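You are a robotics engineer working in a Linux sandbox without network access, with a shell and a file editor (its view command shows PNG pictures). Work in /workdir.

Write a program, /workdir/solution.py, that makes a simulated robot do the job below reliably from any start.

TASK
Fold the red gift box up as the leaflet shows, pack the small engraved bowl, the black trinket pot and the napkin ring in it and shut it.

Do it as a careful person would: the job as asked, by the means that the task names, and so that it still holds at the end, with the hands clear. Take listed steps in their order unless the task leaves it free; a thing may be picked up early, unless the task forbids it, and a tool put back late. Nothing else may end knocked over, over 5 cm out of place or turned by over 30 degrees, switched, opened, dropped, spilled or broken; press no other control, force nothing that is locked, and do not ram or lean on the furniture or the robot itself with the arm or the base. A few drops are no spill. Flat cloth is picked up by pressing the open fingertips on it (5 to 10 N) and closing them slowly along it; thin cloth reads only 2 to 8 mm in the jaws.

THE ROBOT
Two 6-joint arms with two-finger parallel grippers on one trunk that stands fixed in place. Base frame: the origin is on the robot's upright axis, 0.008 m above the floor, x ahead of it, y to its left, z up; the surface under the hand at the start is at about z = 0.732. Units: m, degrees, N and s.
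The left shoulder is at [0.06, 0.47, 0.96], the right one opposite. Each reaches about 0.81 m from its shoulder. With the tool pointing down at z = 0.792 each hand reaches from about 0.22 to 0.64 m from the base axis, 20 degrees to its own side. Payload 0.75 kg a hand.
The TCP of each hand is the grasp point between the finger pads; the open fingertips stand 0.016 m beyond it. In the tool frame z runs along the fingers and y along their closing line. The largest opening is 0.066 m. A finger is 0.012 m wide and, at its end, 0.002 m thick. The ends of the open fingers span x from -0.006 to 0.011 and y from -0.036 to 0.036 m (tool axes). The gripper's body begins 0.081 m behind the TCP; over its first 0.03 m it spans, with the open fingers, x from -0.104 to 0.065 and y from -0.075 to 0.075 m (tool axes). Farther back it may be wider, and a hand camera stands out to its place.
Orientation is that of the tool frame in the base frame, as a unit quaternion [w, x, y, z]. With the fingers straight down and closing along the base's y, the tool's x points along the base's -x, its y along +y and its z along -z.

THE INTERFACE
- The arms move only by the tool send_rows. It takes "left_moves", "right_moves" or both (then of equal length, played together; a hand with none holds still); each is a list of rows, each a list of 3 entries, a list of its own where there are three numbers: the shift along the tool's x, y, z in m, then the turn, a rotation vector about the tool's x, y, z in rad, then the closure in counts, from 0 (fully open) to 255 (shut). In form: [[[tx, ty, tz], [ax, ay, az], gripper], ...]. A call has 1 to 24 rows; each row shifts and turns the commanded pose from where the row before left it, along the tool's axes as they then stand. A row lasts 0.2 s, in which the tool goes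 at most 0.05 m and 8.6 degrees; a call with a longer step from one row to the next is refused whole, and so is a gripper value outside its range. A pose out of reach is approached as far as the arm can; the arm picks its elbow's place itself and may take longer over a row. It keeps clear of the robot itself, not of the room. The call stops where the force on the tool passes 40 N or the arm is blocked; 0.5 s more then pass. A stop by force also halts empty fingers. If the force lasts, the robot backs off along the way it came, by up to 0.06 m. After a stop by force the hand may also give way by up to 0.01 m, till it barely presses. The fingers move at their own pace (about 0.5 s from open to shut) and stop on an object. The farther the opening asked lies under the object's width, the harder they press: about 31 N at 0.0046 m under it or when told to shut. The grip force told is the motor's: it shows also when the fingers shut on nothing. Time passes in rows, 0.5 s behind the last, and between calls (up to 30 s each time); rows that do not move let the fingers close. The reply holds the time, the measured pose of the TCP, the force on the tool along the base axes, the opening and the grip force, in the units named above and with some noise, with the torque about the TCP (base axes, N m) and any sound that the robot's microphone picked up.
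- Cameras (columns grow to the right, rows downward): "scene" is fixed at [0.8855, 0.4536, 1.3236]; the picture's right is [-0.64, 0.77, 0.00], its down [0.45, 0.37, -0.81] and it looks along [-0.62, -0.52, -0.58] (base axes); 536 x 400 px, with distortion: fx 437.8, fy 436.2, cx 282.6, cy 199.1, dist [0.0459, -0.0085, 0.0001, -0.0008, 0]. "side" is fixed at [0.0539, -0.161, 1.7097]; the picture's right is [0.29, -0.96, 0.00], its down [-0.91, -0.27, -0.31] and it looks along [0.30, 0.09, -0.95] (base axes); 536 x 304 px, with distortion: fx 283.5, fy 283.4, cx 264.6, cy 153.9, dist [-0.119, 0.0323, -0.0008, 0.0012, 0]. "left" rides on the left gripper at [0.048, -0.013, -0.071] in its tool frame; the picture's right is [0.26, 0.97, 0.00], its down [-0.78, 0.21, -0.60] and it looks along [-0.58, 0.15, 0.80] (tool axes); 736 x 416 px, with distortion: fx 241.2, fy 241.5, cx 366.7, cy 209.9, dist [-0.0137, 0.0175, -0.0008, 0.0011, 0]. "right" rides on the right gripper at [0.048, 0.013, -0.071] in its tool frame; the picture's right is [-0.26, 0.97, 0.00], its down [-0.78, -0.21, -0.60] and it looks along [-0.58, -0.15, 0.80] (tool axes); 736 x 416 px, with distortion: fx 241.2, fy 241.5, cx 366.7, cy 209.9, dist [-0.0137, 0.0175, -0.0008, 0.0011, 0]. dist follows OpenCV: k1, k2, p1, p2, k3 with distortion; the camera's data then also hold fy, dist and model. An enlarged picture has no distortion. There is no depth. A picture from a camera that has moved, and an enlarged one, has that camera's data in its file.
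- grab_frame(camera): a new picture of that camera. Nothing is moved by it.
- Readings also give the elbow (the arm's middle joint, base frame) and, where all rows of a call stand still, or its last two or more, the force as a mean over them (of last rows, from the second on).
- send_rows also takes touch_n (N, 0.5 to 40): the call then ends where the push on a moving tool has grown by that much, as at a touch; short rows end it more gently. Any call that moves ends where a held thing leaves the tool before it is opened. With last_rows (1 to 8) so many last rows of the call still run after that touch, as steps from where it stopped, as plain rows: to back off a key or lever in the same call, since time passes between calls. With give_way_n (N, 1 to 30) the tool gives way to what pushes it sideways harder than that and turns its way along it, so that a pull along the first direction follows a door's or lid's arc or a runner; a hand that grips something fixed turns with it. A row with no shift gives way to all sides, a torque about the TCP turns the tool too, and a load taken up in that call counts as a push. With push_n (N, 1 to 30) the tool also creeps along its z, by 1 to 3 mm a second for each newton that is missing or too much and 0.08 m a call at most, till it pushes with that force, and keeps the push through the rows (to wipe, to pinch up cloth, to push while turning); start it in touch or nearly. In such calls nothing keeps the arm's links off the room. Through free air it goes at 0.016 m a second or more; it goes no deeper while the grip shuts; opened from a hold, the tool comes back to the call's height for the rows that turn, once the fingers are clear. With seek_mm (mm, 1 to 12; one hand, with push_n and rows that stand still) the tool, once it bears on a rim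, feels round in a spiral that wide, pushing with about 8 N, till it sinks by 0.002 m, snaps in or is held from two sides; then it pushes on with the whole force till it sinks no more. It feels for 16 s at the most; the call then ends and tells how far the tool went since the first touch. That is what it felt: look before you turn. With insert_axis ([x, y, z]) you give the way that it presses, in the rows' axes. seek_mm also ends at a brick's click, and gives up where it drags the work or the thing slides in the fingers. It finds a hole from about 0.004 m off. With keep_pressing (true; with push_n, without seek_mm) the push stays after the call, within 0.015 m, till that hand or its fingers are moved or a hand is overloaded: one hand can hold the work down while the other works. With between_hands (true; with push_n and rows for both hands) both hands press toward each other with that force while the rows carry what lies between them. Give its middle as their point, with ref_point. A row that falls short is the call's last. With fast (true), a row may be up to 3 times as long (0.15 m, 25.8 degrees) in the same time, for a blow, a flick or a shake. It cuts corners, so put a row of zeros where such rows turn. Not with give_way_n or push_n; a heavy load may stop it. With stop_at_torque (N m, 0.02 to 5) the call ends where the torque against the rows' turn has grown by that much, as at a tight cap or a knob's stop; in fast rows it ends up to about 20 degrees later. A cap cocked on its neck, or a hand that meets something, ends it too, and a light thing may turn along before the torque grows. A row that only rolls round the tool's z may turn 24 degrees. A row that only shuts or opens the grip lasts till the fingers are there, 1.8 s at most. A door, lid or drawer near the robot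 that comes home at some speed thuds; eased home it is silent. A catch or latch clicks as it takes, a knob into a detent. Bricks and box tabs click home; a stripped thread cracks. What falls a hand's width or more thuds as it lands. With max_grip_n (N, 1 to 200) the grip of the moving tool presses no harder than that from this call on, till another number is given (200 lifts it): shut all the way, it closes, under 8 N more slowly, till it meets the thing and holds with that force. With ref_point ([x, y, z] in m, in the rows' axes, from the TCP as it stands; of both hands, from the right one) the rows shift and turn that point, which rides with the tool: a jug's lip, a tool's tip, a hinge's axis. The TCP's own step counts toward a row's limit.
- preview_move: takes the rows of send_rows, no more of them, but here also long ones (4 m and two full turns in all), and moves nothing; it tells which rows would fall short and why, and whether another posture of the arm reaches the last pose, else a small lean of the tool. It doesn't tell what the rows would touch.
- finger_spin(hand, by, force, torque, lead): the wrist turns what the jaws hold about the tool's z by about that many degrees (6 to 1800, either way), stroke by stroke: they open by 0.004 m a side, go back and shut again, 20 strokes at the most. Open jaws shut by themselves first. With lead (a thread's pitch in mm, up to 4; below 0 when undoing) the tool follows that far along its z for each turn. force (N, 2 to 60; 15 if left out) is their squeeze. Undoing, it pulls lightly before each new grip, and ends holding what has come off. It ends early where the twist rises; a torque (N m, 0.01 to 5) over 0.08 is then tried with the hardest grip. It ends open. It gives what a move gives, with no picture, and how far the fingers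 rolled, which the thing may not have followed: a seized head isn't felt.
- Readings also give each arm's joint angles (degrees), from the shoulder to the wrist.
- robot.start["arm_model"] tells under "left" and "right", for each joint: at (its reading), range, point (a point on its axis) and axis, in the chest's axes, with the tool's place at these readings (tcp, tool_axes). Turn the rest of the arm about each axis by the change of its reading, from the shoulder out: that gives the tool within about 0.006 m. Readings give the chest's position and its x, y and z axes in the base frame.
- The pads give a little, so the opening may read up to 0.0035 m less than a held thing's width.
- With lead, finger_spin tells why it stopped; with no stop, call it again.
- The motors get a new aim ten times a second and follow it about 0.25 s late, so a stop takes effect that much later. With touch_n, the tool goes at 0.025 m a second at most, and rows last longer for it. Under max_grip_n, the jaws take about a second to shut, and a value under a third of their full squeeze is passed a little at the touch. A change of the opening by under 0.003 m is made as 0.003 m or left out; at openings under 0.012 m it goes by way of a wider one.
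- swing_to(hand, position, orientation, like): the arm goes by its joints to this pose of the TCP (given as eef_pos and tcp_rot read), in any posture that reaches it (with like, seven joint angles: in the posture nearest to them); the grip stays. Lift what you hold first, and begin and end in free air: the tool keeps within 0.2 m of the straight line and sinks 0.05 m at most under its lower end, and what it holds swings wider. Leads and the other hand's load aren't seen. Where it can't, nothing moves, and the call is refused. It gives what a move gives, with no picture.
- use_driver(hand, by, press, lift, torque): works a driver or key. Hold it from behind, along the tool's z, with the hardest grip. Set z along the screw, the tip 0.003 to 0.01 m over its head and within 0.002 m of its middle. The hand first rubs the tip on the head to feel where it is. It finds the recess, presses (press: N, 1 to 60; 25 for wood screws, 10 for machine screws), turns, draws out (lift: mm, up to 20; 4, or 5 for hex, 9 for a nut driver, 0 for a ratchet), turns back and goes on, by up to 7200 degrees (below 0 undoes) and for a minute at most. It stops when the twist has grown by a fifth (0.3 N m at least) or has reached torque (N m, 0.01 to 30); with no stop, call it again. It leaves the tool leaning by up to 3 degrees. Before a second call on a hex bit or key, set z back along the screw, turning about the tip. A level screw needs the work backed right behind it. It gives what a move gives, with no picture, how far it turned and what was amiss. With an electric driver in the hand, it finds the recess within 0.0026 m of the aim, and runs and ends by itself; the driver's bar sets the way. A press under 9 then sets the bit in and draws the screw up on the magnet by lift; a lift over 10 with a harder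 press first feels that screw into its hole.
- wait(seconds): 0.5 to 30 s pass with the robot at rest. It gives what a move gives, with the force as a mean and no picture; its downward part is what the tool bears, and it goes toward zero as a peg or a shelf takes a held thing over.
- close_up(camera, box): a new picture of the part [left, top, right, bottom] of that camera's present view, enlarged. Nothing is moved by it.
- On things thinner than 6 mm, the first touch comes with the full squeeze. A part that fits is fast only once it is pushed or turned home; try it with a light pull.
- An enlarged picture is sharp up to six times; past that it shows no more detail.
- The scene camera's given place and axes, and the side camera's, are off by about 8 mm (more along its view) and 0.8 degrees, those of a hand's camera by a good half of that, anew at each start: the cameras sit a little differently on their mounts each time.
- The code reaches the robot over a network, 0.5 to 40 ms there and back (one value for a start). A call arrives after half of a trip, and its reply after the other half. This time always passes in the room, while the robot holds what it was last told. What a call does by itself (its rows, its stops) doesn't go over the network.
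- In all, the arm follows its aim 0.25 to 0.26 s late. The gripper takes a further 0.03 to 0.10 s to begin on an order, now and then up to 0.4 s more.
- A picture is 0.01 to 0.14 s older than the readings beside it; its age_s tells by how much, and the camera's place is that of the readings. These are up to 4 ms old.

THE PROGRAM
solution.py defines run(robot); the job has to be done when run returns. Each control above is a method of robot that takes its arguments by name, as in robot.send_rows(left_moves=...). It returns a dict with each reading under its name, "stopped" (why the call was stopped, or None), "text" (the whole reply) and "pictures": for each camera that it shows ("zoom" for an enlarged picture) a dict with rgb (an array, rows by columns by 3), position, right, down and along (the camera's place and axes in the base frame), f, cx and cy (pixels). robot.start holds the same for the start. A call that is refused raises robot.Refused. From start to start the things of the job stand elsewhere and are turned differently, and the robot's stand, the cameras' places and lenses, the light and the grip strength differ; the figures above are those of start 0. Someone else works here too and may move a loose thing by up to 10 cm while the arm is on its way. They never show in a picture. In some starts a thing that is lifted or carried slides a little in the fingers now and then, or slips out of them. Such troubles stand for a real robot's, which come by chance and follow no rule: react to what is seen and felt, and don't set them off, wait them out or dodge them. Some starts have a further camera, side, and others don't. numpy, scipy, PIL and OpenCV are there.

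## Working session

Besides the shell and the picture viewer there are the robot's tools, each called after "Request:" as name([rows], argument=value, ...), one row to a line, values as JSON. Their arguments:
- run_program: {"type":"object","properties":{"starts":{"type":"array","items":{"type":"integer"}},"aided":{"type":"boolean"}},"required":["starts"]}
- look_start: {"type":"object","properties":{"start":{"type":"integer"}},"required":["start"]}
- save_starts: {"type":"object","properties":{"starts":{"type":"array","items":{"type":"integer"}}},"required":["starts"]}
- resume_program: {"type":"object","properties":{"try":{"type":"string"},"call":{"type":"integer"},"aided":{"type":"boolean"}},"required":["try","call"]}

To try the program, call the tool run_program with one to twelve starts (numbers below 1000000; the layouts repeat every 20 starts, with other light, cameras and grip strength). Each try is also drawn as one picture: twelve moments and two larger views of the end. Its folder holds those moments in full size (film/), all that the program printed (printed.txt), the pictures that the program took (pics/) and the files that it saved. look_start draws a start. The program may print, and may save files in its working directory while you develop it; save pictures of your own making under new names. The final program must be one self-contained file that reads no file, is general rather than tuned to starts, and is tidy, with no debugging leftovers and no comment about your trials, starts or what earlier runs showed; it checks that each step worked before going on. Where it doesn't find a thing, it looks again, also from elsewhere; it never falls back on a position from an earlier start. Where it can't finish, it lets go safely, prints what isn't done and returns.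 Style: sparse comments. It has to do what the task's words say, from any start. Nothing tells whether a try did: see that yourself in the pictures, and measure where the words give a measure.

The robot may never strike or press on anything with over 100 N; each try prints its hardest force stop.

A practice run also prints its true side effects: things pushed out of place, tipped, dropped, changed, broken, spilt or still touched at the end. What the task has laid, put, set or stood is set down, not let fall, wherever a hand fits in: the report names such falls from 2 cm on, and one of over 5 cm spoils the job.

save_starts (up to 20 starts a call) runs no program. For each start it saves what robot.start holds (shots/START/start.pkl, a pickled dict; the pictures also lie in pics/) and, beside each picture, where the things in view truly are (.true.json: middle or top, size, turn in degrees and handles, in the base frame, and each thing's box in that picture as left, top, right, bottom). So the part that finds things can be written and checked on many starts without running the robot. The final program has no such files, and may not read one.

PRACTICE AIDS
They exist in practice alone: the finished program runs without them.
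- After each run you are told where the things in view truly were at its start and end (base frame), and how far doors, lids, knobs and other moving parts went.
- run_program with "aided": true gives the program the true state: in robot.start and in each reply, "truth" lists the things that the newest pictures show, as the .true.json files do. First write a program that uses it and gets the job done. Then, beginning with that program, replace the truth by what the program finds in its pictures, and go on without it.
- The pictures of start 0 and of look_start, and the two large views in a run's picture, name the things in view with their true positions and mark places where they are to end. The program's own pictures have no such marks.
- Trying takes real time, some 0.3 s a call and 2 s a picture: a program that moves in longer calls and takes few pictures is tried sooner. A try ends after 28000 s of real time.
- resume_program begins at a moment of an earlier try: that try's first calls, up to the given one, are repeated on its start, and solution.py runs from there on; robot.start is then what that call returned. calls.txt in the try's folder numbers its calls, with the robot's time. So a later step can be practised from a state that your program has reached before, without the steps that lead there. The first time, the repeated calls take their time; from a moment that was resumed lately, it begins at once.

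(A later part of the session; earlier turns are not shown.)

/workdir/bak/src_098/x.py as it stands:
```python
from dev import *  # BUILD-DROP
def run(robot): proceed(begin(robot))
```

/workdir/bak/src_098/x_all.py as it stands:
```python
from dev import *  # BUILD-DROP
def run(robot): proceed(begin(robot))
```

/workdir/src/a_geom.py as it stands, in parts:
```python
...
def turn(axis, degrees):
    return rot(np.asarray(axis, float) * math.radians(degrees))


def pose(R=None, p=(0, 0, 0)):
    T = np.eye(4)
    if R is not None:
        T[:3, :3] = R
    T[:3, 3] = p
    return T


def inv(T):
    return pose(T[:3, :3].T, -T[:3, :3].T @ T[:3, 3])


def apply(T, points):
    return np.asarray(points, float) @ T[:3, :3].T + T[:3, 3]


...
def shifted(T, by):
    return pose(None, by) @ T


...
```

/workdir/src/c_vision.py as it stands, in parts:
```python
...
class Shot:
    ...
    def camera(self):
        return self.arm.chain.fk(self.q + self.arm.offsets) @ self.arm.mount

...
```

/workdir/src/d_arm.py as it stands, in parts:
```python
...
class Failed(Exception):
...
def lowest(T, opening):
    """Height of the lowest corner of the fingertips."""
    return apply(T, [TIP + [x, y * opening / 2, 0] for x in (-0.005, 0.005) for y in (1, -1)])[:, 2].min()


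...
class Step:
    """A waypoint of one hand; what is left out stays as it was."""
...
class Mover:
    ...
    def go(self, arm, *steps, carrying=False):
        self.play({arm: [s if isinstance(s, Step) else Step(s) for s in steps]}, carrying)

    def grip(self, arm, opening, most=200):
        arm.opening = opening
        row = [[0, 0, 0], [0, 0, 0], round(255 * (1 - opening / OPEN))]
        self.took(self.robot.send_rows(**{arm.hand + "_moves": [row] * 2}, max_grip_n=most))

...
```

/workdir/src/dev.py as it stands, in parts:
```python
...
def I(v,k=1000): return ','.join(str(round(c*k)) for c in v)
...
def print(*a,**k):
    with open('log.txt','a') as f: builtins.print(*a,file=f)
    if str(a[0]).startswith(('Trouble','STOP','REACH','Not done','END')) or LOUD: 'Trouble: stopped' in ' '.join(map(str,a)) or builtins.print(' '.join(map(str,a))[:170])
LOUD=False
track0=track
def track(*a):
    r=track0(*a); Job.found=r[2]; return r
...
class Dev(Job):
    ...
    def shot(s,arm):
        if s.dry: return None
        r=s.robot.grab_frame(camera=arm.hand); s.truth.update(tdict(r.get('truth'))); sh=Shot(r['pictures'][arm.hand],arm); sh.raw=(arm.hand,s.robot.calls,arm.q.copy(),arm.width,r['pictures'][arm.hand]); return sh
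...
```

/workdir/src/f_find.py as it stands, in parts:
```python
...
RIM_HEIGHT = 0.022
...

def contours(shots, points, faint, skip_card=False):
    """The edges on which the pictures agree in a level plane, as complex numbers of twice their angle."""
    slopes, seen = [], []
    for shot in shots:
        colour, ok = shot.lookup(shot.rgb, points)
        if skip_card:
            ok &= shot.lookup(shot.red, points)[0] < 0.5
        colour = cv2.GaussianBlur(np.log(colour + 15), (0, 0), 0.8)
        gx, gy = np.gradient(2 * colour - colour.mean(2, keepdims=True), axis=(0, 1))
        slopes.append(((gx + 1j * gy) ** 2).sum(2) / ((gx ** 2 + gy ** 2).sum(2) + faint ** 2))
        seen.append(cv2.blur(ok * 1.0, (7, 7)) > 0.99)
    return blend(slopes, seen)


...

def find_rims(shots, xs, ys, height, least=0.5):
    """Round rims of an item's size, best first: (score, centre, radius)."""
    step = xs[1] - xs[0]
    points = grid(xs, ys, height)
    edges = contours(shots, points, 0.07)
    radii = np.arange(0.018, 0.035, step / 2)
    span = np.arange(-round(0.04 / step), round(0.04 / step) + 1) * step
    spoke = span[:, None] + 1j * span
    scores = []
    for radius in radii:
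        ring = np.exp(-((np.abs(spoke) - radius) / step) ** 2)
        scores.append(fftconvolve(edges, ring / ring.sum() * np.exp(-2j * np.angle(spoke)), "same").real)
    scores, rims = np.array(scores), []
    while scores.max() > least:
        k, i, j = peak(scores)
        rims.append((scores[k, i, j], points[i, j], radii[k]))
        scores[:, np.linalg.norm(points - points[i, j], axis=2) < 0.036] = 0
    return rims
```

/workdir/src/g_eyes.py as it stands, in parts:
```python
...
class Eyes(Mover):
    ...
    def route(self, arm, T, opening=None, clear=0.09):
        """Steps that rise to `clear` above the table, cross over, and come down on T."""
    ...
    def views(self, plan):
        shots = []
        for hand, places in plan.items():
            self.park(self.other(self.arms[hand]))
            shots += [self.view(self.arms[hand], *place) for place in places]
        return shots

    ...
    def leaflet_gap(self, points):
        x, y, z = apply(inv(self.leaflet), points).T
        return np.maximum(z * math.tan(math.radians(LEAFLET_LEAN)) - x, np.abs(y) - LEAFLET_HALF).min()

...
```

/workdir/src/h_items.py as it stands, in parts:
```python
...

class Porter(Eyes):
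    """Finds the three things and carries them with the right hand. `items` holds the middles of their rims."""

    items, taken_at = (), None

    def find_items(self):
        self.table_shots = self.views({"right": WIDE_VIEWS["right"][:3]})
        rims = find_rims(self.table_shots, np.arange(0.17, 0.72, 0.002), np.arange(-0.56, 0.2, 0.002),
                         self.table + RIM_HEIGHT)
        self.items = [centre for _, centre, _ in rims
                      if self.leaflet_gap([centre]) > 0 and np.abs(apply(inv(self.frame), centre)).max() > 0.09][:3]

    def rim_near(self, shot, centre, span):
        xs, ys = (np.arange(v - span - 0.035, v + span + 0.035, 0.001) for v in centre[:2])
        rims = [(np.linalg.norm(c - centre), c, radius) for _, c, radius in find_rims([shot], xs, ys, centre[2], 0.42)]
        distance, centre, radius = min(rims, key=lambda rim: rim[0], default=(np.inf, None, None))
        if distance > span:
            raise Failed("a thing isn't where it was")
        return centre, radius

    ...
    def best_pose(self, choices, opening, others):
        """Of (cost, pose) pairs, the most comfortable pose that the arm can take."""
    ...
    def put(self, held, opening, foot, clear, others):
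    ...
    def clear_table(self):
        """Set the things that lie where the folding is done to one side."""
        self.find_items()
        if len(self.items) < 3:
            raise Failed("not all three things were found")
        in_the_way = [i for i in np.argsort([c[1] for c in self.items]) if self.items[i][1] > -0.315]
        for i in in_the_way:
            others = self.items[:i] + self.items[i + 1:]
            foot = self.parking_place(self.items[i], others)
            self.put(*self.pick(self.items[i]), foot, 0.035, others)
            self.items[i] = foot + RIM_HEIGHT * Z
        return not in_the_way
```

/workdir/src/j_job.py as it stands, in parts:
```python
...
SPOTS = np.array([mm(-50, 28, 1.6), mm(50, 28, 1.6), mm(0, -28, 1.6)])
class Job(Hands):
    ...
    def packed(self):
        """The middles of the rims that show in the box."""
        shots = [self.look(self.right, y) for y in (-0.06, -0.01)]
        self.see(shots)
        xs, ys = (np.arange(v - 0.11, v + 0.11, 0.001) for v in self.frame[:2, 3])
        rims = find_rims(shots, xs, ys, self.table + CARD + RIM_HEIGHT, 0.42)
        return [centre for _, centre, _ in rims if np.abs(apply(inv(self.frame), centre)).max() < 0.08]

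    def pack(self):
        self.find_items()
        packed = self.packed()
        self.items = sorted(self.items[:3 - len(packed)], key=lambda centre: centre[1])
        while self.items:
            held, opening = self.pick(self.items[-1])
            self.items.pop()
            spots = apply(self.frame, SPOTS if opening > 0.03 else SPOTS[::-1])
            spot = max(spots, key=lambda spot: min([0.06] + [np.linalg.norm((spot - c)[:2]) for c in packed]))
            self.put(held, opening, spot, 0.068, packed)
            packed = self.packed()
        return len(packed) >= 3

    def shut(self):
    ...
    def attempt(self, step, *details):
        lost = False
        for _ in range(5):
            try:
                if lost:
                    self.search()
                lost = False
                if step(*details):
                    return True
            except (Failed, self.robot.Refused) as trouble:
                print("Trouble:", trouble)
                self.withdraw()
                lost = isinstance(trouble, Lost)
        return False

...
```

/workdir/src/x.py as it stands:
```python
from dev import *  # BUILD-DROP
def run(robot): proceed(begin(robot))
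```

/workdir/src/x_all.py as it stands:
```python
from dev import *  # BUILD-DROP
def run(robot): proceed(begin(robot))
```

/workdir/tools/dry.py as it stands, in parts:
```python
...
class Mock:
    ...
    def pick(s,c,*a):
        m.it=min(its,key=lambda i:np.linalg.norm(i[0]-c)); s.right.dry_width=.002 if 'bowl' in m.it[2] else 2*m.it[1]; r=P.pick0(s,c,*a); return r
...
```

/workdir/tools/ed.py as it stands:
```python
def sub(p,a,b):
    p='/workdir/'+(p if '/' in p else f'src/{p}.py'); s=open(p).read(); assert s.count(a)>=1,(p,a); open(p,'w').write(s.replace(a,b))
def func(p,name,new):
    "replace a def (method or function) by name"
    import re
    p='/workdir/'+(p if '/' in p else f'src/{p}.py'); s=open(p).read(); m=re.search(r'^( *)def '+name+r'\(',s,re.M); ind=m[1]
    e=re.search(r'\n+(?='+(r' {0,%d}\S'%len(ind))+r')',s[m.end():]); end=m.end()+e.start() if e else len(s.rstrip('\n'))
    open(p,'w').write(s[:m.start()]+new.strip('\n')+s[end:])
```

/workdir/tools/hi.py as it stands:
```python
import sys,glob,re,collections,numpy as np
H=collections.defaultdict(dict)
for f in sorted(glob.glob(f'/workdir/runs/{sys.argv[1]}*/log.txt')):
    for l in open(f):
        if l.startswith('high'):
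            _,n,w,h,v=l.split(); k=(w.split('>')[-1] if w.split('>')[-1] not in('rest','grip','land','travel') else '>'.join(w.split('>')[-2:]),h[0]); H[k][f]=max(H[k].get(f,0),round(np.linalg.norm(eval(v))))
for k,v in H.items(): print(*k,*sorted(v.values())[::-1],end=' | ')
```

```bash
cd /workdir && PYTHONPATH=tools python3 - <<'E'
from ed import *
sub('h_items','''class Porter(Eyes):''','''# The fingertip's x and y for the views of the part of the table where the things lie.
ITEM_VIEWS = ((0.28, -0.42), (0.28, -0.3), (0.28, -0.18), (0.28, -0.05), (0.36, -0.12), (0.36, -0.24), (0.36, -0.38))


class Porter(Eyes):''')
func('h_items','find_items','''    def find_items(self, count):
        for heading in (0, 35, 70):
            self.table_shots = self.views({"right": [(x, y, 0.23, 10, 0, heading) for x, y in ITEM_VIEWS]})
            rims = find_rims(self.table_shots, np.arange(0.17, 0.72, 0.002), np.arange(-0.58, 0.2, 0.002),
                             self.table + RIM_HEIGHT, 0.45, 0.5)
            self.items = [centre for _, centre, _ in rims
                          if self.leaflet_gap([centre]) > 0 and np.abs(apply(inv(self.frame), centre)).max() > 0.09][:count]
            if len(self.items) == count:
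                return self.items.sort(key=lambda centre: centre[1])
        raise Failed("not all three things were found")
''')
sub('h_items','''        self.find_items()
        if len(self.items) < 3:
            raise Failed("not all three things were found")
        in_the_way = [i for i in np.argsort([c[1] for c in self.items]) if self.items[i][1] > -0.315]
''','''        self.find_items(3)
        in_the_way = [i for i, centre in enumerate(self.items) if centre[1] > -0.315]
''')
sub('h_items','self.put(*self.pick(self.items[i]), foot, 0.035, others)','self.put(*self.pick(self.items[i]), foot, others)')
func('h_items','put','''    def put(self, held, opening, foot, others):
        """Carry a thing low over the table, rising only for the box's front wall, and set it down."""
        arm = self.right
        T = self.best_pose([(abs(angle) / 1e5, pose(turn(Z, angle), foot) @ held) for angle in range(-180, 180, 15)],
                           opening, others)
        clear, beyond = 0.035 + lowest(held, 0.0), foot[1] - self.frame[1, 3] + 0.16
        self.taken_at = arm.goal
        self.go(arm, Step(shifted(arm.goal, 0.02 * Z), speed=0.007), carrying=True)
        if beyond > 0:
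            self.go(arm, *self.route(arm, shifted(T, [0, -beyond, 0.035]), clear=clear), carrying=True)
            clear += 0.033
        self.go(arm, *self.route(arm, shifted(T, 0.012 * Z), clear=clear), Step(T, speed=0.004), Step(force=-2 * Z), Step(),
                carrying=True)
        self.taken_at = None
        self.go(arm, Step(arm.pose, force=np.zeros(3)))
        self.grip(arm, opening)
        self.go(arm, Step(arm.goal @ pose(None, -0.03 * Z), speed=0.008))
''')
func('j_job','pack','''    def pack(self):
        packed = self.packed()
        if len(packed) < 3:
            self.find_items(3 - len(packed))
        while self.items and len(packed) < 3:
            held, opening = self.pick(self.items[-1])
            self.items.pop()
            spots = apply(self.frame, SPOTS if opening > 0.03 else SPOTS[::-1])
            spot = max(spots, key=lambda spot: min([0.06] + [np.linalg.norm((spot - c)[:2]) for c in packed]))
            self.put(held, opening, spot, packed)
            packed = self.packed()
        return len(packed) >= 3
''')
sub('j_job','for _ in range(5):\n            try:','for _ in range(6):\n            try:')
sub('f_find','def contours(shots, points, faint, skip_card=False):','def contours(shots, points, faint, steep=0.0, skip_card=False):')
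sub('f_find','''        if skip_card:
''','''        ray = shot.camera[:3, 3] - points
        ok &= ray[..., 2] > steep * np.linalg.norm(ray, axis=2)
        if skip_card:
''')
sub('f_find','def find_rims(shots, xs, ys, height, least=0.5):','def find_rims(shots, xs, ys, height, least=0.42, steep=0.0):')
sub('f_find','edges = contours(shots, points, 0.07)','edges = contours(shots, points, 0.07, steep)')
sub('h_items','centre[2], 0.42)','centre[2])'); sub('j_job','RIM_HEIGHT, 0.42)','RIM_HEIGHT)')
sub('dev','track0=track\n','''rims0=find_rims
def find_rims(shots,xs,ys,h,least=.42,steep=0.):
    r=rims0(shots,xs,ys,h,.2,steep); print('rims',len(shots),*[f'{s:.2f}@{I(c[:2])}' for s,c,_ in r[:5 if len(shots)>1 else 2]]); return [x for x in r if x[0]>least]
track0=track
''')
E
cp src/x_all.py src/x.py; ./b '[0,4,11,12]' | grep 'packing\|making\|rows\|rror\|Trou'; rm -f log.txt
```

```text
0 packing view  : rreach=16
0 rows 4746
4 packing put  : rbody=14
4 rows 4867
11 making room pick  : rcplate=23
11 packing put  : rbody=14
11 rows 4840
12 making room pick  : rcplate=31
12 making room put  : rpitch=15
12 packing put  : rbody=13
12 rows 4830
```

```bash
cd /workdir; ./bb
```

```text
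(no output)
```

Request:
run_program(starts=[311,308,310,215,217,218], aided=true)

```text
start 311: the program ran to its end; ended at 1424 s after 700 calls; force stops 0; side effects: none; picture: runs/101_start311/film.png
truly, at the start (base frame, m): red gift box middle [0.422, 0.003, 0.742], turned -14.0 degrees; small engraved bowl middle [0.322, -0.313, 0.752], turned -149.0 degrees; red gift box inside top [0.422, 0.005, 0.744], turned -14.0 degrees; black trinket pot middle [0.232, -0.185, 0.752], turned -84.0 degrees; napkin ring middle [0.5, -0.292, 0.753], turned -84.0 degrees; red gift box left side middle [0.303, 0.034, 0.742], turned to 0.0 degrees (shut 90.0, open 0.0); red gift box left front ear middle [0.275, -0.075, 0.742], turned to -0.0 degrees (shut 90.0, open 0.0); red gift box left back ear middle [0.331, 0.143, 0.742], turned to 0.0 degrees (shut 90.0, open 0.0); red gift box front wall middle [0.394, -0.106, 0.742], turned to -0.0 degrees (shut 90.0, open 0.0); red gift box back wall middle [0.45, 0.113, 0.742], turned to -0.0 degrees (shut 90.0, open 0.0); red gift box wall top middle [0.387, -0.135, 0.742], turned to -0.0 degrees (shut 90.0, open 0.0); red gift box inner wall middle [0.379, -0.164, 0.742], turned to -0.0 degrees (shut 90.0, open 0.0); red gift box right side middle [0.541, -0.027, 0.742], turned to 0.0 degrees (shut 90.0, open 0.0); red gift box right front ear middle [0.513, -0.136, 0.742], turned to -0.0 degrees (shut 90.0, open 0.0); red gift box right back ear middle [0.569, 0.082, 0.742], turned to 0.0 degrees (shut 90.0, open 0.0); red gift box left lid wing middle [0.368, 0.249, 0.742], turned to 0.0 degrees (shut 90.0, open 0.0)
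truly, at the end (base frame, m): red gift box middle [0.373, -0.117, 0.742], turned -1.0 degrees; small engraved bowl middle [0.371, -0.146, 0.755], turned 116.0 degrees; red gift box inside top [0.373, -0.115, 0.744], turned -1.0 degrees; napkin ring middle [0.324, -0.09, 0.756], turned -84.0 degrees; red gift box wall top middle [0.371, -0.2, 0.795], turned to 93.9 degrees (shut 90.0, open 0.0); red gift box left front ear middle [0.304, -0.199, 0.769], turned to 89.6 degrees (shut 90.0, open 0.0); red gift box front wall middle [0.371, -0.204, 0.769], turned to 89.5 degrees (shut 90.0, open 0.0); red gift box inner wall middle [0.371, -0.197, 0.769], turned to 85.3 degrees (shut 90.0, open 0.0); red gift box lid flap middle [0.371, -0.192, 0.767], turned to 85.2 degrees (shut 90.0, open 0.0); red gift box right front ear middle [0.438, -0.202, 0.769], turned to 89.6 degrees (shut 90.0, open 0.0); red gift box left side middle [0.276, -0.115, 0.769], turned to 90.0 degrees (shut 90.0, open 0.0); red gift box lid middle [0.373, -0.11, 0.792], turned to 94.5 degrees (shut 90.0, open 0.0); red gift box left lid wing middle [0.282, -0.11, 0.771], turned to 92.9 degrees (shut 90.0, open 0.0); red gift box right lid wing middle [0.462, -0.114, 0.771], turned to 96.4 degrees (shut 90.0, open 0.0); red gift box right side middle [0.469, -0.119, 0.769], turned to 89.7 degrees (shut 90.0, open 0.0); red gift box left back ear middle [0.307, -0.032, 0.769], turned to 89.5 degrees (shut 90.0, open 0.0)
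truly, parts that move: red gift box left side turns from 90 (shut) to 0 (open) degrees: 0 at the start, 0 to 146.7 on the way, 90 at the end; red gift box left front ear turns from 90 (shut) to 0 (open) degrees: -0 at the start, -27.9 to 147.8 on the way, 89.6 at the end; red gift box left back ear turns from 90 (shut) to 0 (open) degrees: 0 at the start, -27.9 to 147.2 on the way, 89.5 at the end; red gift box front wall turns from 90 (shut) to 0 (open) degrees: -0 at the start, -0 to 90.5 on the way, 89.5 at the end; red gift box back wall turns from 90 (shut) to 0 (open) degrees: -0 at the start, -1.8 to 90.5 on the way, 87.8 at the end; red gift box wall top turns from 90 (shut) to 0 (open) degrees: -0 at the start, -1 to 109 on the way, 93.9 at the end; red gift box inner wall turns from 90 (shut) to 0 (open) degrees: -0 at the start, -0 to 97.8 on the way, 85.3 at the end; red gift box right side turns from 90 (shut) to 0 (open) degrees: 0 at the start, 0 to 145.8 on the way, 89.7 at the end
STOP 352 fold_front>roll_front row 1 (right hand): the held thing left the tool
END B=88 F=90 K=85 L=94 T=94

start 308: the program ran to its end; ended at 1435 s after 726 calls; force stops 0; side effects: none; picture: runs/101_start308/film.png
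truly, at the start (base frame, m): red gift box middle [0.409, 0.106, 0.747], turned 15.0 degrees; small engraved bowl middle [0.288, -0.184, 0.757], turned -111.0 degrees; red gift box inside top [0.409, 0.108, 0.748], turned 15.0 degrees; black trinket pot middle [0.497, -0.21, 0.756], turned 119.0 degrees; napkin ring middle [0.376, -0.235, 0.758], turned -27.0 degrees; red gift box left side middle [0.29, 0.075, 0.747], turned to 0.0 degrees (shut 90.0, open 0.0); red gift box left back ear middle [0.262, 0.184, 0.747], turned to 0.0 degrees (shut 90.0, open 0.0); red gift box back wall middle [0.381, 0.216, 0.747], turned to -0.0 degrees (shut 90.0, open 0.0); red gift box left front ear middle [0.319, -0.034, 0.747], turned to -0.0 degrees (shut 90.0, open 0.0); red gift box front wall middle [0.438, -0.003, 0.747], turned to -0.0 degrees (shut 90.0, open 0.0); red gift box inner wall middle [0.453, -0.061, 0.747], turned to -0.0 degrees (shut 90.0, open 0.0); red gift box wall top middle [0.445, -0.032, 0.747], turned to -0.0 degrees (shut 90.0, open 0.0); red gift box right side middle [0.529, 0.137, 0.747], turned to 0.0 degrees (shut 90.0, open 0.0); red gift box left lid wing middle [0.244, 0.295, 0.747], turned to 0.0 degrees (shut 90.0, open 0.0); red gift box lid middle [0.354, 0.32, 0.747], turned to 0.0 degrees (shut 90.0, open 0.0); red gift box right back ear middle [0.5, 0.246, 0.747], turned to 0.0 degrees (shut 90.0, open 0.0)
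truly, at the end (base frame, m): red gift box middle [0.382, -0.104, 0.747], turned -1.0 degrees; small engraved bowl middle [0.382, -0.137, 0.76], turned 142.0 degrees; red gift box inside top [0.382, -0.102, 0.748], turned -1.0 degrees; black trinket pot middle [0.34, -0.088, 0.759], turned 121.0 degrees; napkin ring middle [0.434, -0.087, 0.761], turned -58.0 degrees; red gift box wall top middle [0.38, -0.188, 0.8], turned to 92.5 degrees (shut 90.0, open 0.0); red gift box left front ear middle [0.313, -0.186, 0.773], turned to 89.6 degrees (shut 90.0, open 0.0); red gift box front wall middle [0.38, -0.191, 0.773], turned to 89.5 degrees (shut 90.0, open 0.0); red gift box inner wall middle [0.38, -0.184, 0.773], turned to 86.8 degrees (shut 90.0, open 0.0); red gift box lid flap middle [0.38, -0.179, 0.771], turned to 85.5 degrees (shut 90.0, open 0.0); red gift box right front ear middle [0.447, -0.189, 0.773], turned to 89.6 degrees (shut 90.0, open 0.0); red gift box left side middle [0.286, -0.102, 0.773], turned to 89.8 degrees (shut 90.0, open 0.0); red gift box lid middle [0.382, -0.097, 0.796], turned to 94.3 degrees (shut 90.0, open 0.0); red gift box left lid wing middle [0.291, -0.098, 0.776], turned to 91.7 degrees (shut 90.0, open 0.0); red gift box right lid wing middle [0.472, -0.102, 0.776], turned to 95.1 degrees (shut 90.0, open 0.0); red gift box right side middle [0.479, -0.106, 0.773], turned to 89.6 degrees (shut 90.0, open 0.0)
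truly, parts that move: red gift box left side turns from 90 (shut) to 0 (open) degrees: 0 at the start, 0 to 147.4 on the way, 89.8 at the end; red gift box left back ear turns from 90 (shut) to 0 (open) degrees: 0 at the start, -30.1 to 148.5 on the way, 89.5 at the end; red gift box back wall turns from 90 (shut) to 0 (open) degrees: -0 at the start, -1.5 to 90.5 on the way, 88 at the end; red gift box left front ear turns from 90 (shut) to 0 (open) degrees: -0 at the start, -30.2 to 145.3 on the way, 89.6 at the end; red gift box front wall turns from 90 (shut) to 0 (open) degrees: -0 at the start, -0 to 90.5 on the way, 89.5 at the end; red gift box inner wall turns from 90 (shut) to 0 (open) degrees: -0 at the start, -0 to 109.9 on the way, 86.8 at the end; red gift box wall top turns from 90 (shut) to 0 (open) degrees: -0 at the start, -0 to 98.1 on the way, 92.5 at the end; red gift box right side turns from 90 (shut) to 0 (open) degrees: 0 at the start, 0 to 146.7 on the way, 89.6 at the end
Trouble: a thing isn't where it was
END B=88 F=90 K=86 L=94 T=92

start 310: the program ran to its end; ended at 1409 s after 695 calls; force stops 0; side effects: none; picture: runs/101_start310/film.png
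truly, at the start (base frame, m): red gift box middle [0.343, 0.128, 0.745], turned 20.0 degrees; small engraved bowl middle [0.274, -0.149, 0.756], turned -125.0 degrees; red gift box inside top [0.342, 0.13, 0.746], turned 20.0 degrees; black trinket pot middle [0.416, -0.207, 0.755], turned 72.0 degrees; napkin ring middle [0.535, -0.049, 0.755], turned 116.0 degrees; red gift box left side middle [0.227, 0.086, 0.745], turned to 0.0 degrees (shut 90.0, open 0.0); red gift box front wall middle [0.381, 0.021, 0.745], turned to -0.0 degrees (shut 90.0, open 0.0); red gift box back wall middle [0.304, 0.234, 0.745], turned to -0.0 degrees (shut 90.0, open 0.0); red gift box wall top middle [0.391, -0.007, 0.745], turned to -0.0 degrees (shut 90.0, open 0.0); red gift box right side middle [0.459, 0.17, 0.745], turned to 0.0 degrees (shut 90.0, open 0.0); red gift box left front ear middle [0.265, -0.02, 0.745], turned to -0.0 degrees (shut 90.0, open 0.0); red gift box left back ear middle [0.189, 0.192, 0.745], turned to 0.0 degrees (shut 90.0, open 0.0); red gift box inner wall middle [0.401, -0.034, 0.745], turned to -0.0 degrees (shut 90.0, open 0.0); red gift box right front ear middle [0.497, 0.064, 0.745], turned to -0.0 degrees (shut 90.0, open 0.0); red gift box right back ear middle [0.42, 0.276, 0.745], turned to 0.0 degrees (shut 90.0, open 0.0); red gift box lid middle [0.267, 0.336, 0.745], turned to -0.0 degrees (shut 90.0, open 0.0)
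truly, at the end (base frame, m): red gift box middle [0.375, -0.109, 0.745], turned 0.0 degrees; small engraved bowl middle [0.378, -0.139, 0.759], turned -50.0 degrees; red gift box inside top [0.375, -0.107, 0.746], turned 0.0 degrees; black trinket pot middle [0.426, -0.078, 0.758], turned 42.0 degrees; napkin ring middle [0.326, -0.08, 0.758], turned 56.0 degrees; red gift box wall top middle [0.376, -0.192, 0.798], turned to 92.6 degrees (shut 90.0, open 0.0); red gift box left front ear middle [0.309, -0.193, 0.771], turned to 89.6 degrees (shut 90.0, open 0.0); red gift box front wall middle [0.376, -0.196, 0.771], turned to 89.5 degrees (shut 90.0, open 0.0); red gift box lid flap middle [0.376, -0.184, 0.777], turned to 87.8 degrees (shut 90.0, open 0.0); red gift box inner wall middle [0.376, -0.188, 0.771], turned to 86.6 degrees (shut 90.0, open 0.0); red gift box right front ear middle [0.443, -0.192, 0.772], turned to 89.6 degrees (shut 90.0, open 0.0); red gift box lid middle [0.375, -0.102, 0.799], turned to 91.9 degrees (shut 90.0, open 0.0); red gift box left lid wing middle [0.284, -0.106, 0.778], turned to 92.9 degrees (shut 90.0, open 0.0); red gift box left side middle [0.279, -0.109, 0.771], turned to 89.6 degrees (shut 90.0, open 0.0); red gift box right lid wing middle [0.466, -0.104, 0.778], turned to 94.5 degrees (shut 90.0, open 0.0); red gift box right side middle [0.472, -0.108, 0.771], turned to 89.6 degrees (shut 90.0, open 0.0)
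truly, parts that move: red gift box left side turns from 90 (shut) to 0 (open) degrees: 0 at the start, 0 to 146.9 on the way, 89.6 at the end; red gift box front wall turns from 90 (shut) to 0 (open) degrees: -0 at the start, -0 to 90.5 on the way, 89.5 at the end; red gift box back wall turns from 90 (shut) to 0 (open) degrees: -0 at the start, -0.7 to 90.5 on the way, 87.6 at the end; red gift box wall top turns from 90 (shut) to 0 (open) degrees: -0 at the start, -1.1 to 107.3 on the way, 92.6 at the end; red gift box right side turns from 90 (shut) to 0 (open) degrees: 0 at the start, 0 to 147.4 on the way, 89.6 at the end; red gift box left front ear turns from 90 (shut) to 0 (open) degrees: -0 at the start, -27.9 to 152.1 on the way, 89.6 at the end; red gift box left back ear turns from 90 (shut) to 0 (open) degrees: 0 at the start, -27.9 to 148.4 on the way, 89.5 at the end; red gift box inner wall turns from 90 (shut) to 0 (open) degrees: -0 at the start, -0 to 98.5 on the way, 86.6 at the end
END B=88 F=90 K=88 L=92 T=93

start 215: the program ran to its end; ended at 1441 s after 691 calls; force stops 0; side effects: none; picture: runs/101_start215/film.png
truly, at the start (base frame, m): red gift box middle [0.373, -0.013, 0.748], turned -10.0 degrees; small engraved bowl middle [0.39, -0.323, 0.758], turned 83.0 degrees; red gift box inside top [0.373, -0.012, 0.75], turned -10.0 degrees; black trinket pot middle [0.539, -0.315, 0.759], turned 85.0 degrees; napkin ring middle [0.541, -0.225, 0.759], turned -46.0 degrees; red gift box back wall middle [0.394, 0.098, 0.748], turned to -0.0 degrees (shut 90.0, open 0.0); red gift box left side middle [0.252, 0.009, 0.748], turned to 0.0 degrees (shut 90.0, open 0.0); red gift box left back ear middle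 [0.273, 0.12, 0.748], turned to 0.0 degrees (shut 90.0, open 0.0); red gift box right side middle [0.494, -0.036, 0.748], turned to 0.0 degrees (shut 90.0, open 0.0); red gift box front wall middle [0.353, -0.125, 0.748], turned to -0.0 degrees (shut 90.0, open 0.0); red gift box right back ear middle [0.514, 0.075, 0.748], turned to 0.0 degrees (shut 90.0, open 0.0); red gift box lid middle [0.413, 0.204, 0.748], turned to 0.0 degrees (shut 90.0, open 0.0); red gift box left front ear middle [0.232, -0.102, 0.748], turned to -0.0 degrees (shut 90.0, open 0.0); red gift box wall top middle [0.347, -0.154, 0.748], turned to -0.0 degrees (shut 90.0, open 0.0); red gift box left lid wing middle [0.303, 0.228, 0.748], turned to 0.0 degrees (shut 90.0, open 0.0); red gift box right front ear middle [0.474, -0.146, 0.748], turned to -0.0 degrees (shut 90.0, open 0.0)
truly, at the end (base frame, m): red gift box middle [0.38, -0.119, 0.748], turned -1.0 degrees; small engraved bowl middle [0.377, -0.15, 0.761], turned 47.0 degrees; red gift box inside top [0.38, -0.118, 0.75], turned -1.0 degrees; black trinket pot middle [0.331, -0.095, 0.762], turned 39.0 degrees; napkin ring middle [0.431, -0.096, 0.762], turned -61.0 degrees; red gift box wall top middle [0.378, -0.203, 0.801], turned to 93.8 degrees (shut 90.0, open 0.0); red gift box left front ear middle [0.311, -0.201, 0.774], turned to 89.6 degrees (shut 90.0, open 0.0); red gift box front wall middle [0.378, -0.206, 0.775], turned to 89.5 degrees (shut 90.0, open 0.0); red gift box inner wall middle [0.379, -0.199, 0.775], turned to 85.4 degrees (shut 90.0, open 0.0); red gift box lid flap middle [0.379, -0.195, 0.777], turned to 86.7 degrees (shut 90.0, open 0.0); red gift box right front ear middle [0.446, -0.204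, 0.775], turned to 89.6 degrees (shut 90.0, open 0.0); red gift box left lid wing middle [0.289, -0.114, 0.779], turned to 92.7 degrees (shut 90.0, open 0.0); red gift box left side middle [0.284, -0.117, 0.775], turned to 90.2 degrees (shut 90.0, open 0.0); red gift box lid middle [0.38, -0.112, 0.8], turned to 93.1 degrees (shut 90.0, open 0.0); red gift box right lid wing middle [0.472, -0.117, 0.779], turned to 92.0 degrees (shut 90.0, open 0.0); red gift box right side middle [0.477, -0.121, 0.775], turned to 89.8 degrees (shut 90.0, open 0.0)
truly, parts that move: red gift box back wall turns from 90 (shut) to 0 (open) degrees: -0 at the start, -0.4 to 90.5 on the way, 87.7 at the end; red gift box left side turns from 90 (shut) to 0 (open) degrees: 0 at the start, 0 to 146.8 on the way, 90.2 at the end; red gift box left back ear turns from 90 (shut) to 0 (open) degrees: 0 at the start, -27.9 to 153.8 on the way, 89.5 at the end; red gift box right side turns from 90 (shut) to 0 (open) degrees: 0 at the start, 0 to 144.8 on the way, 89.8 at the end; red gift box front wall turns from 90 (shut) to 0 (open) degrees: -0 at the start, -0 to 90.5 on the way, 89.5 at the end; red gift box right back ear turns from 90 (shut) to 0 (open) degrees: 0 at the start, -23.6 to 147.5 on the way, 89.5 at the end; red gift box lid turns from 90 (shut) to 0 (open) degrees: 0 at the start, -1 to 93.1 on the way, 93.1 at the end; red gift box left front ear turns from 90 (shut) to 0 (open) degrees: -0 at the start, -27.9 to 146.6 on the way, 89.6 at the end
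END B=88 F=90 K=87 L=93 T=94

start 217: the program ran to its end; ended at 298 s after 183 calls; force stops 0; side effects: none; picture: runs/101_start217/film.png
truly, at the start (base frame, m): red gift box middle [0.443, 0.056, 0.749], turned 3.0 degrees; small engraved bowl middle [0.28, -0.258, 0.76], turned -167.0 degrees; red gift box inside top [0.443, 0.058, 0.75], turned 3.0 degrees; black trinket pot middle [0.314, -0.156, 0.759], turned -75.0 degrees; napkin ring middle [0.606, -0.182, 0.76], turned -163.0 degrees; red gift box left side middle [0.32, 0.049, 0.749], turned to 0.0 degrees (shut 90.0, open 0.0); red gift box left back ear middle [0.314, 0.161, 0.749], turned to 0.0 degrees (shut 90.0, open 0.0); red gift box left front ear middle [0.327, -0.063, 0.749], turned to -0.0 degrees (shut 90.0, open 0.0); red gift box back wall middle [0.436, 0.169, 0.749], turned to -0.0 degrees (shut 90.0, open 0.0); red gift box front wall middle [0.45, -0.057, 0.749], turned to -0.0 degrees (shut 90.0, open 0.0); red gift box wall top middle [0.452, -0.087, 0.749], turned to -0.0 degrees (shut 90.0, open 0.0); red gift box inner wall middle [0.453, -0.116, 0.749], turned to -0.0 degrees (shut 90.0, open 0.0); red gift box right side middle [0.566, 0.063, 0.749], turned to 0.0 degrees (shut 90.0, open 0.0); red gift box left lid wing middle [0.317, 0.274, 0.749], turned to 0.0 degrees (shut 90.0, open 0.0); red gift box lid middle [0.43, 0.277, 0.749], turned to 0.0 degrees (shut 90.0, open 0.0); red gift box right back ear middle [0.559, 0.176, 0.749], turned to 0.0 degrees (shut 90.0, open 0.0)
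truly, at the end (base frame, m): red gift box middle [0.443, 0.056, 0.749], turned 3.0 degrees; small engraved bowl middle [0.326, -0.368, 0.76], turned -171.0 degrees; red gift box inside top [0.443, 0.058, 0.75], turned 3.0 degrees; black trinket pot middle [0.425, -0.363, 0.759], turned -75.0 degrees; napkin ring middle [0.548, -0.363, 0.76], turned -160.0 degrees; red gift box left lid wing middle [0.317, 0.274, 0.749], turned to 0.0 degrees (shut 90.0, open 0.0); red gift box lid flap middle [0.424, 0.38, 0.749], turned to 0.0 degrees (shut 90.0, open 0.0); red gift box lid middle [0.43, 0.277, 0.749], turned to 0.0 degrees (shut 90.0, open 0.0); red gift box left back ear middle [0.314, 0.161, 0.749], turned to 0.0 degrees (shut 90.0, open 0.0); red gift box back wall middle [0.436, 0.169, 0.749], turned to -0.0 degrees (shut 90.0, open 0.0); red gift box right lid wing middle [0.542, 0.287, 0.749], turned to 0.0 degrees (shut 90.0, open 0.0); red gift box inner wall middle [0.453, -0.116, 0.749], turned to -0.0 degrees (shut 90.0, open 0.0); red gift box left front ear middle [0.327, -0.063, 0.749], turned to -0.0 degrees (shut 90.0, open 0.0); red gift box left side middle [0.32, 0.049, 0.749], turned to 0.0 degrees (shut 90.0, open 0.0); red gift box wall top middle [0.452, -0.087, 0.749], turned to -0.0 degrees (shut 90.0, open 0.0); red gift box right back ear middle [0.559, 0.176, 0.749], turned to 0.0 degrees (shut 90.0, open 0.0)
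truly, parts that move: red gift box left side turns from 90 (shut) to 0 (open) degrees: 0 at the start, 0 to 0 on the way, 0 at the end; red gift box left back ear turns from 90 (shut) to 0 (open) degrees: 0 at the start, 0 to 0 on the way, 0 at the end; red gift box left front ear turns from 90 (shut) to 0 (open) degrees: -0 at the start, -0 to -0 on the way, -0 at the end; red gift box back wall turns from 90 (shut) to 0 (open) degrees: -0 at the start, -0 to -0 on the way, -0 at the end; red gift box front wall turns from 90 (shut) to 0 (open) degrees: -0 at the start, -0 to -0 on the way, -0 at the end; red gift box wall top turns from 90 (shut) to 0 (open) degrees: -0 at the start, -0 to -0 on the way, -0 at the end; red gift box inner wall turns from 90 (shut) to 0 (open) degrees: -0 at the start, -0 to -0 on the way, -0 at the end; red gift box right side turns from 90 (shut) to 0 (open) degrees: 0 at the start, 0 to 0 on the way, 0 at the end
Trouble: a thing isn't where it was
Trouble: a thing isn't where it was
Trouble: a thing isn't where it was
Trouble: a thing isn't where it was
Trouble: a thing isn't where it was
Not done 1 making room
END

start 218: the program ran to its end; ended at 454 s after 257 calls; force stops 0; side effects: none; picture: runs/101_start218/film.png
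truly, at the start (base frame, m): red gift box middle [0.325, 0.139, 0.738], turned 7.0 degrees; small engraved bowl middle [0.333, -0.304, 0.747], turned 157.0 degrees; red gift box inside top [0.324, 0.14, 0.739], turned 7.0 degrees; black trinket pot middle [0.314, -0.172, 0.748], turned 27.0 degrees; napkin ring middle [0.423, -0.162, 0.749], turned 107.0 degrees; red gift box front wall middle [0.338, 0.026, 0.738], turned to -0.0 degrees (shut 90.0, open 0.0); red gift box left side middle [0.202, 0.124, 0.738], turned to 0.0 degrees (shut 90.0, open 0.0); red gift box right side middle [0.447, 0.153, 0.738], turned to 0.0 degrees (shut 90.0, open 0.0); red gift box back wall middle [0.311, 0.251, 0.738], turned to -0.0 degrees (shut 90.0, open 0.0); red gift box wall top middle [0.342, -0.004, 0.738], turned to -0.0 degrees (shut 90.0, open 0.0); red gift box left front ear middle [0.216, 0.012, 0.738], turned to -0.0 degrees (shut 90.0, open 0.0); red gift box right front ear middle [0.46, 0.042, 0.738], turned to -0.0 degrees (shut 90.0, open 0.0); red gift box inner wall middle [0.346, -0.033, 0.738], turned to -0.0 degrees (shut 90.0, open 0.0); red gift box left back ear middle [0.189, 0.235, 0.738], turned to 0.0 degrees (shut 90.0, open 0.0); red gift box right back ear middle [0.433, 0.265, 0.738], turned to 0.0 degrees (shut 90.0, open 0.0); red gift box lid middle [0.298, 0.358, 0.738], turned to 0.0 degrees (shut 90.0, open 0.0)
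truly, at the end (base frame, m): red gift box middle [0.401, -0.039, 0.738], turned 14.0 degrees; small engraved bowl middle [0.398, -0.372, 0.747], turned 158.0 degrees; red gift box inside top [0.401, -0.037, 0.739], turned 14.0 degrees; black trinket pot middle [0.491, -0.367, 0.748], turned 27.0 degrees; napkin ring middle [0.544, -0.448, 0.749], turned 107.0 degrees; red gift box lid flap middle [0.32, 0.276, 0.738], turned to 0.1 degrees (shut 90.0, open 0.0); red gift box left front ear middle [0.31, -0.178, 0.738], turned to 0.3 degrees (shut 90.0, open 0.0); red gift box lid middle [0.346, 0.176, 0.738], turned to 0.0 degrees (shut 90.0, open 0.0); red gift box inner wall middle [0.444, -0.206, 0.738], turned to -0.0 degrees (shut 90.0, open 0.0); red gift box left lid wing middle [0.236, 0.151, 0.738], turned to 0.1 degrees (shut 90.0, open 0.0); red gift box right lid wing middle [0.454, 0.207, 0.738], turned to 0.1 degrees (shut 90.0, open 0.0); red gift box wall top middle [0.437, -0.177, 0.738], turned to 0.2 degrees (shut 90.0, open 0.0); red gift box front wall middle [0.429, -0.148, 0.738], turned to 0.1 degrees (shut 90.0, open 0.0); red gift box left side middle [0.282, -0.069, 0.738], turned to 0.0 degrees (shut 90.0, open 0.0); red gift box back wall middle [0.373, 0.071, 0.738], turned to 0.0 degrees (shut 90.0, open 0.0); red gift box right back ear middle [0.475, 0.096, 0.764], turned to -12.8 degrees (shut 90.0, open 0.0)
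truly, parts that move: red gift box front wall turns from 90 (shut) to 0 (open) degrees: -0 at the start, -0 to 0.3 on the way, 0.1 at the end; red gift box left side turns from 90 (shut) to 0 (open) degrees: 0 at the start, 0 to 0 on the way, 0 at the end; red gift box right side turns from 90 (shut) to 0 (open) degrees: 0 at the start, 0 to 146.8 on the way, 86.4 at the end; red gift box back wall turns from 90 (shut) to 0 (open) degrees: -0 at the start, -0.2 to 0.2 on the way, 0 at the end; red gift box wall top turns from 90 (shut) to 0 (open) degrees: -0 at the start, -0 to 0.2 on the way, 0.2 at the end; red gift box left front ear turns from 90 (shut) to 0 (open) degrees: -0 at the start, -0 to 0.3 on the way, 0.3 at the end; red gift box right front ear turns from 90 (shut) to 0 (open) degrees: -0 at the start, -27.9 to 0.4 on the way, -12.7 at the end; red gift box inner wall turns from 90 (shut) to 0 (open) degrees: -0 at the start, -0 to -0 on the way, -0 at the end
Trouble: the left arm can't reach [ 0.3 -0.   0.8]
Trouble: the left arm can't reach [ 0.3 -0.   0.8]
Trouble: the left arm can't reach [ 0.3 -0.   0.8]
Trouble: the left arm can't reach [ 0.3 -0.   0.8]
Trouble: the left arm can't reach [ 0.3 -0.   0.8]
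Trouble: the left arm can't reach [ 0.3 -0.   0.8]
Not done 4 the near side
END
```

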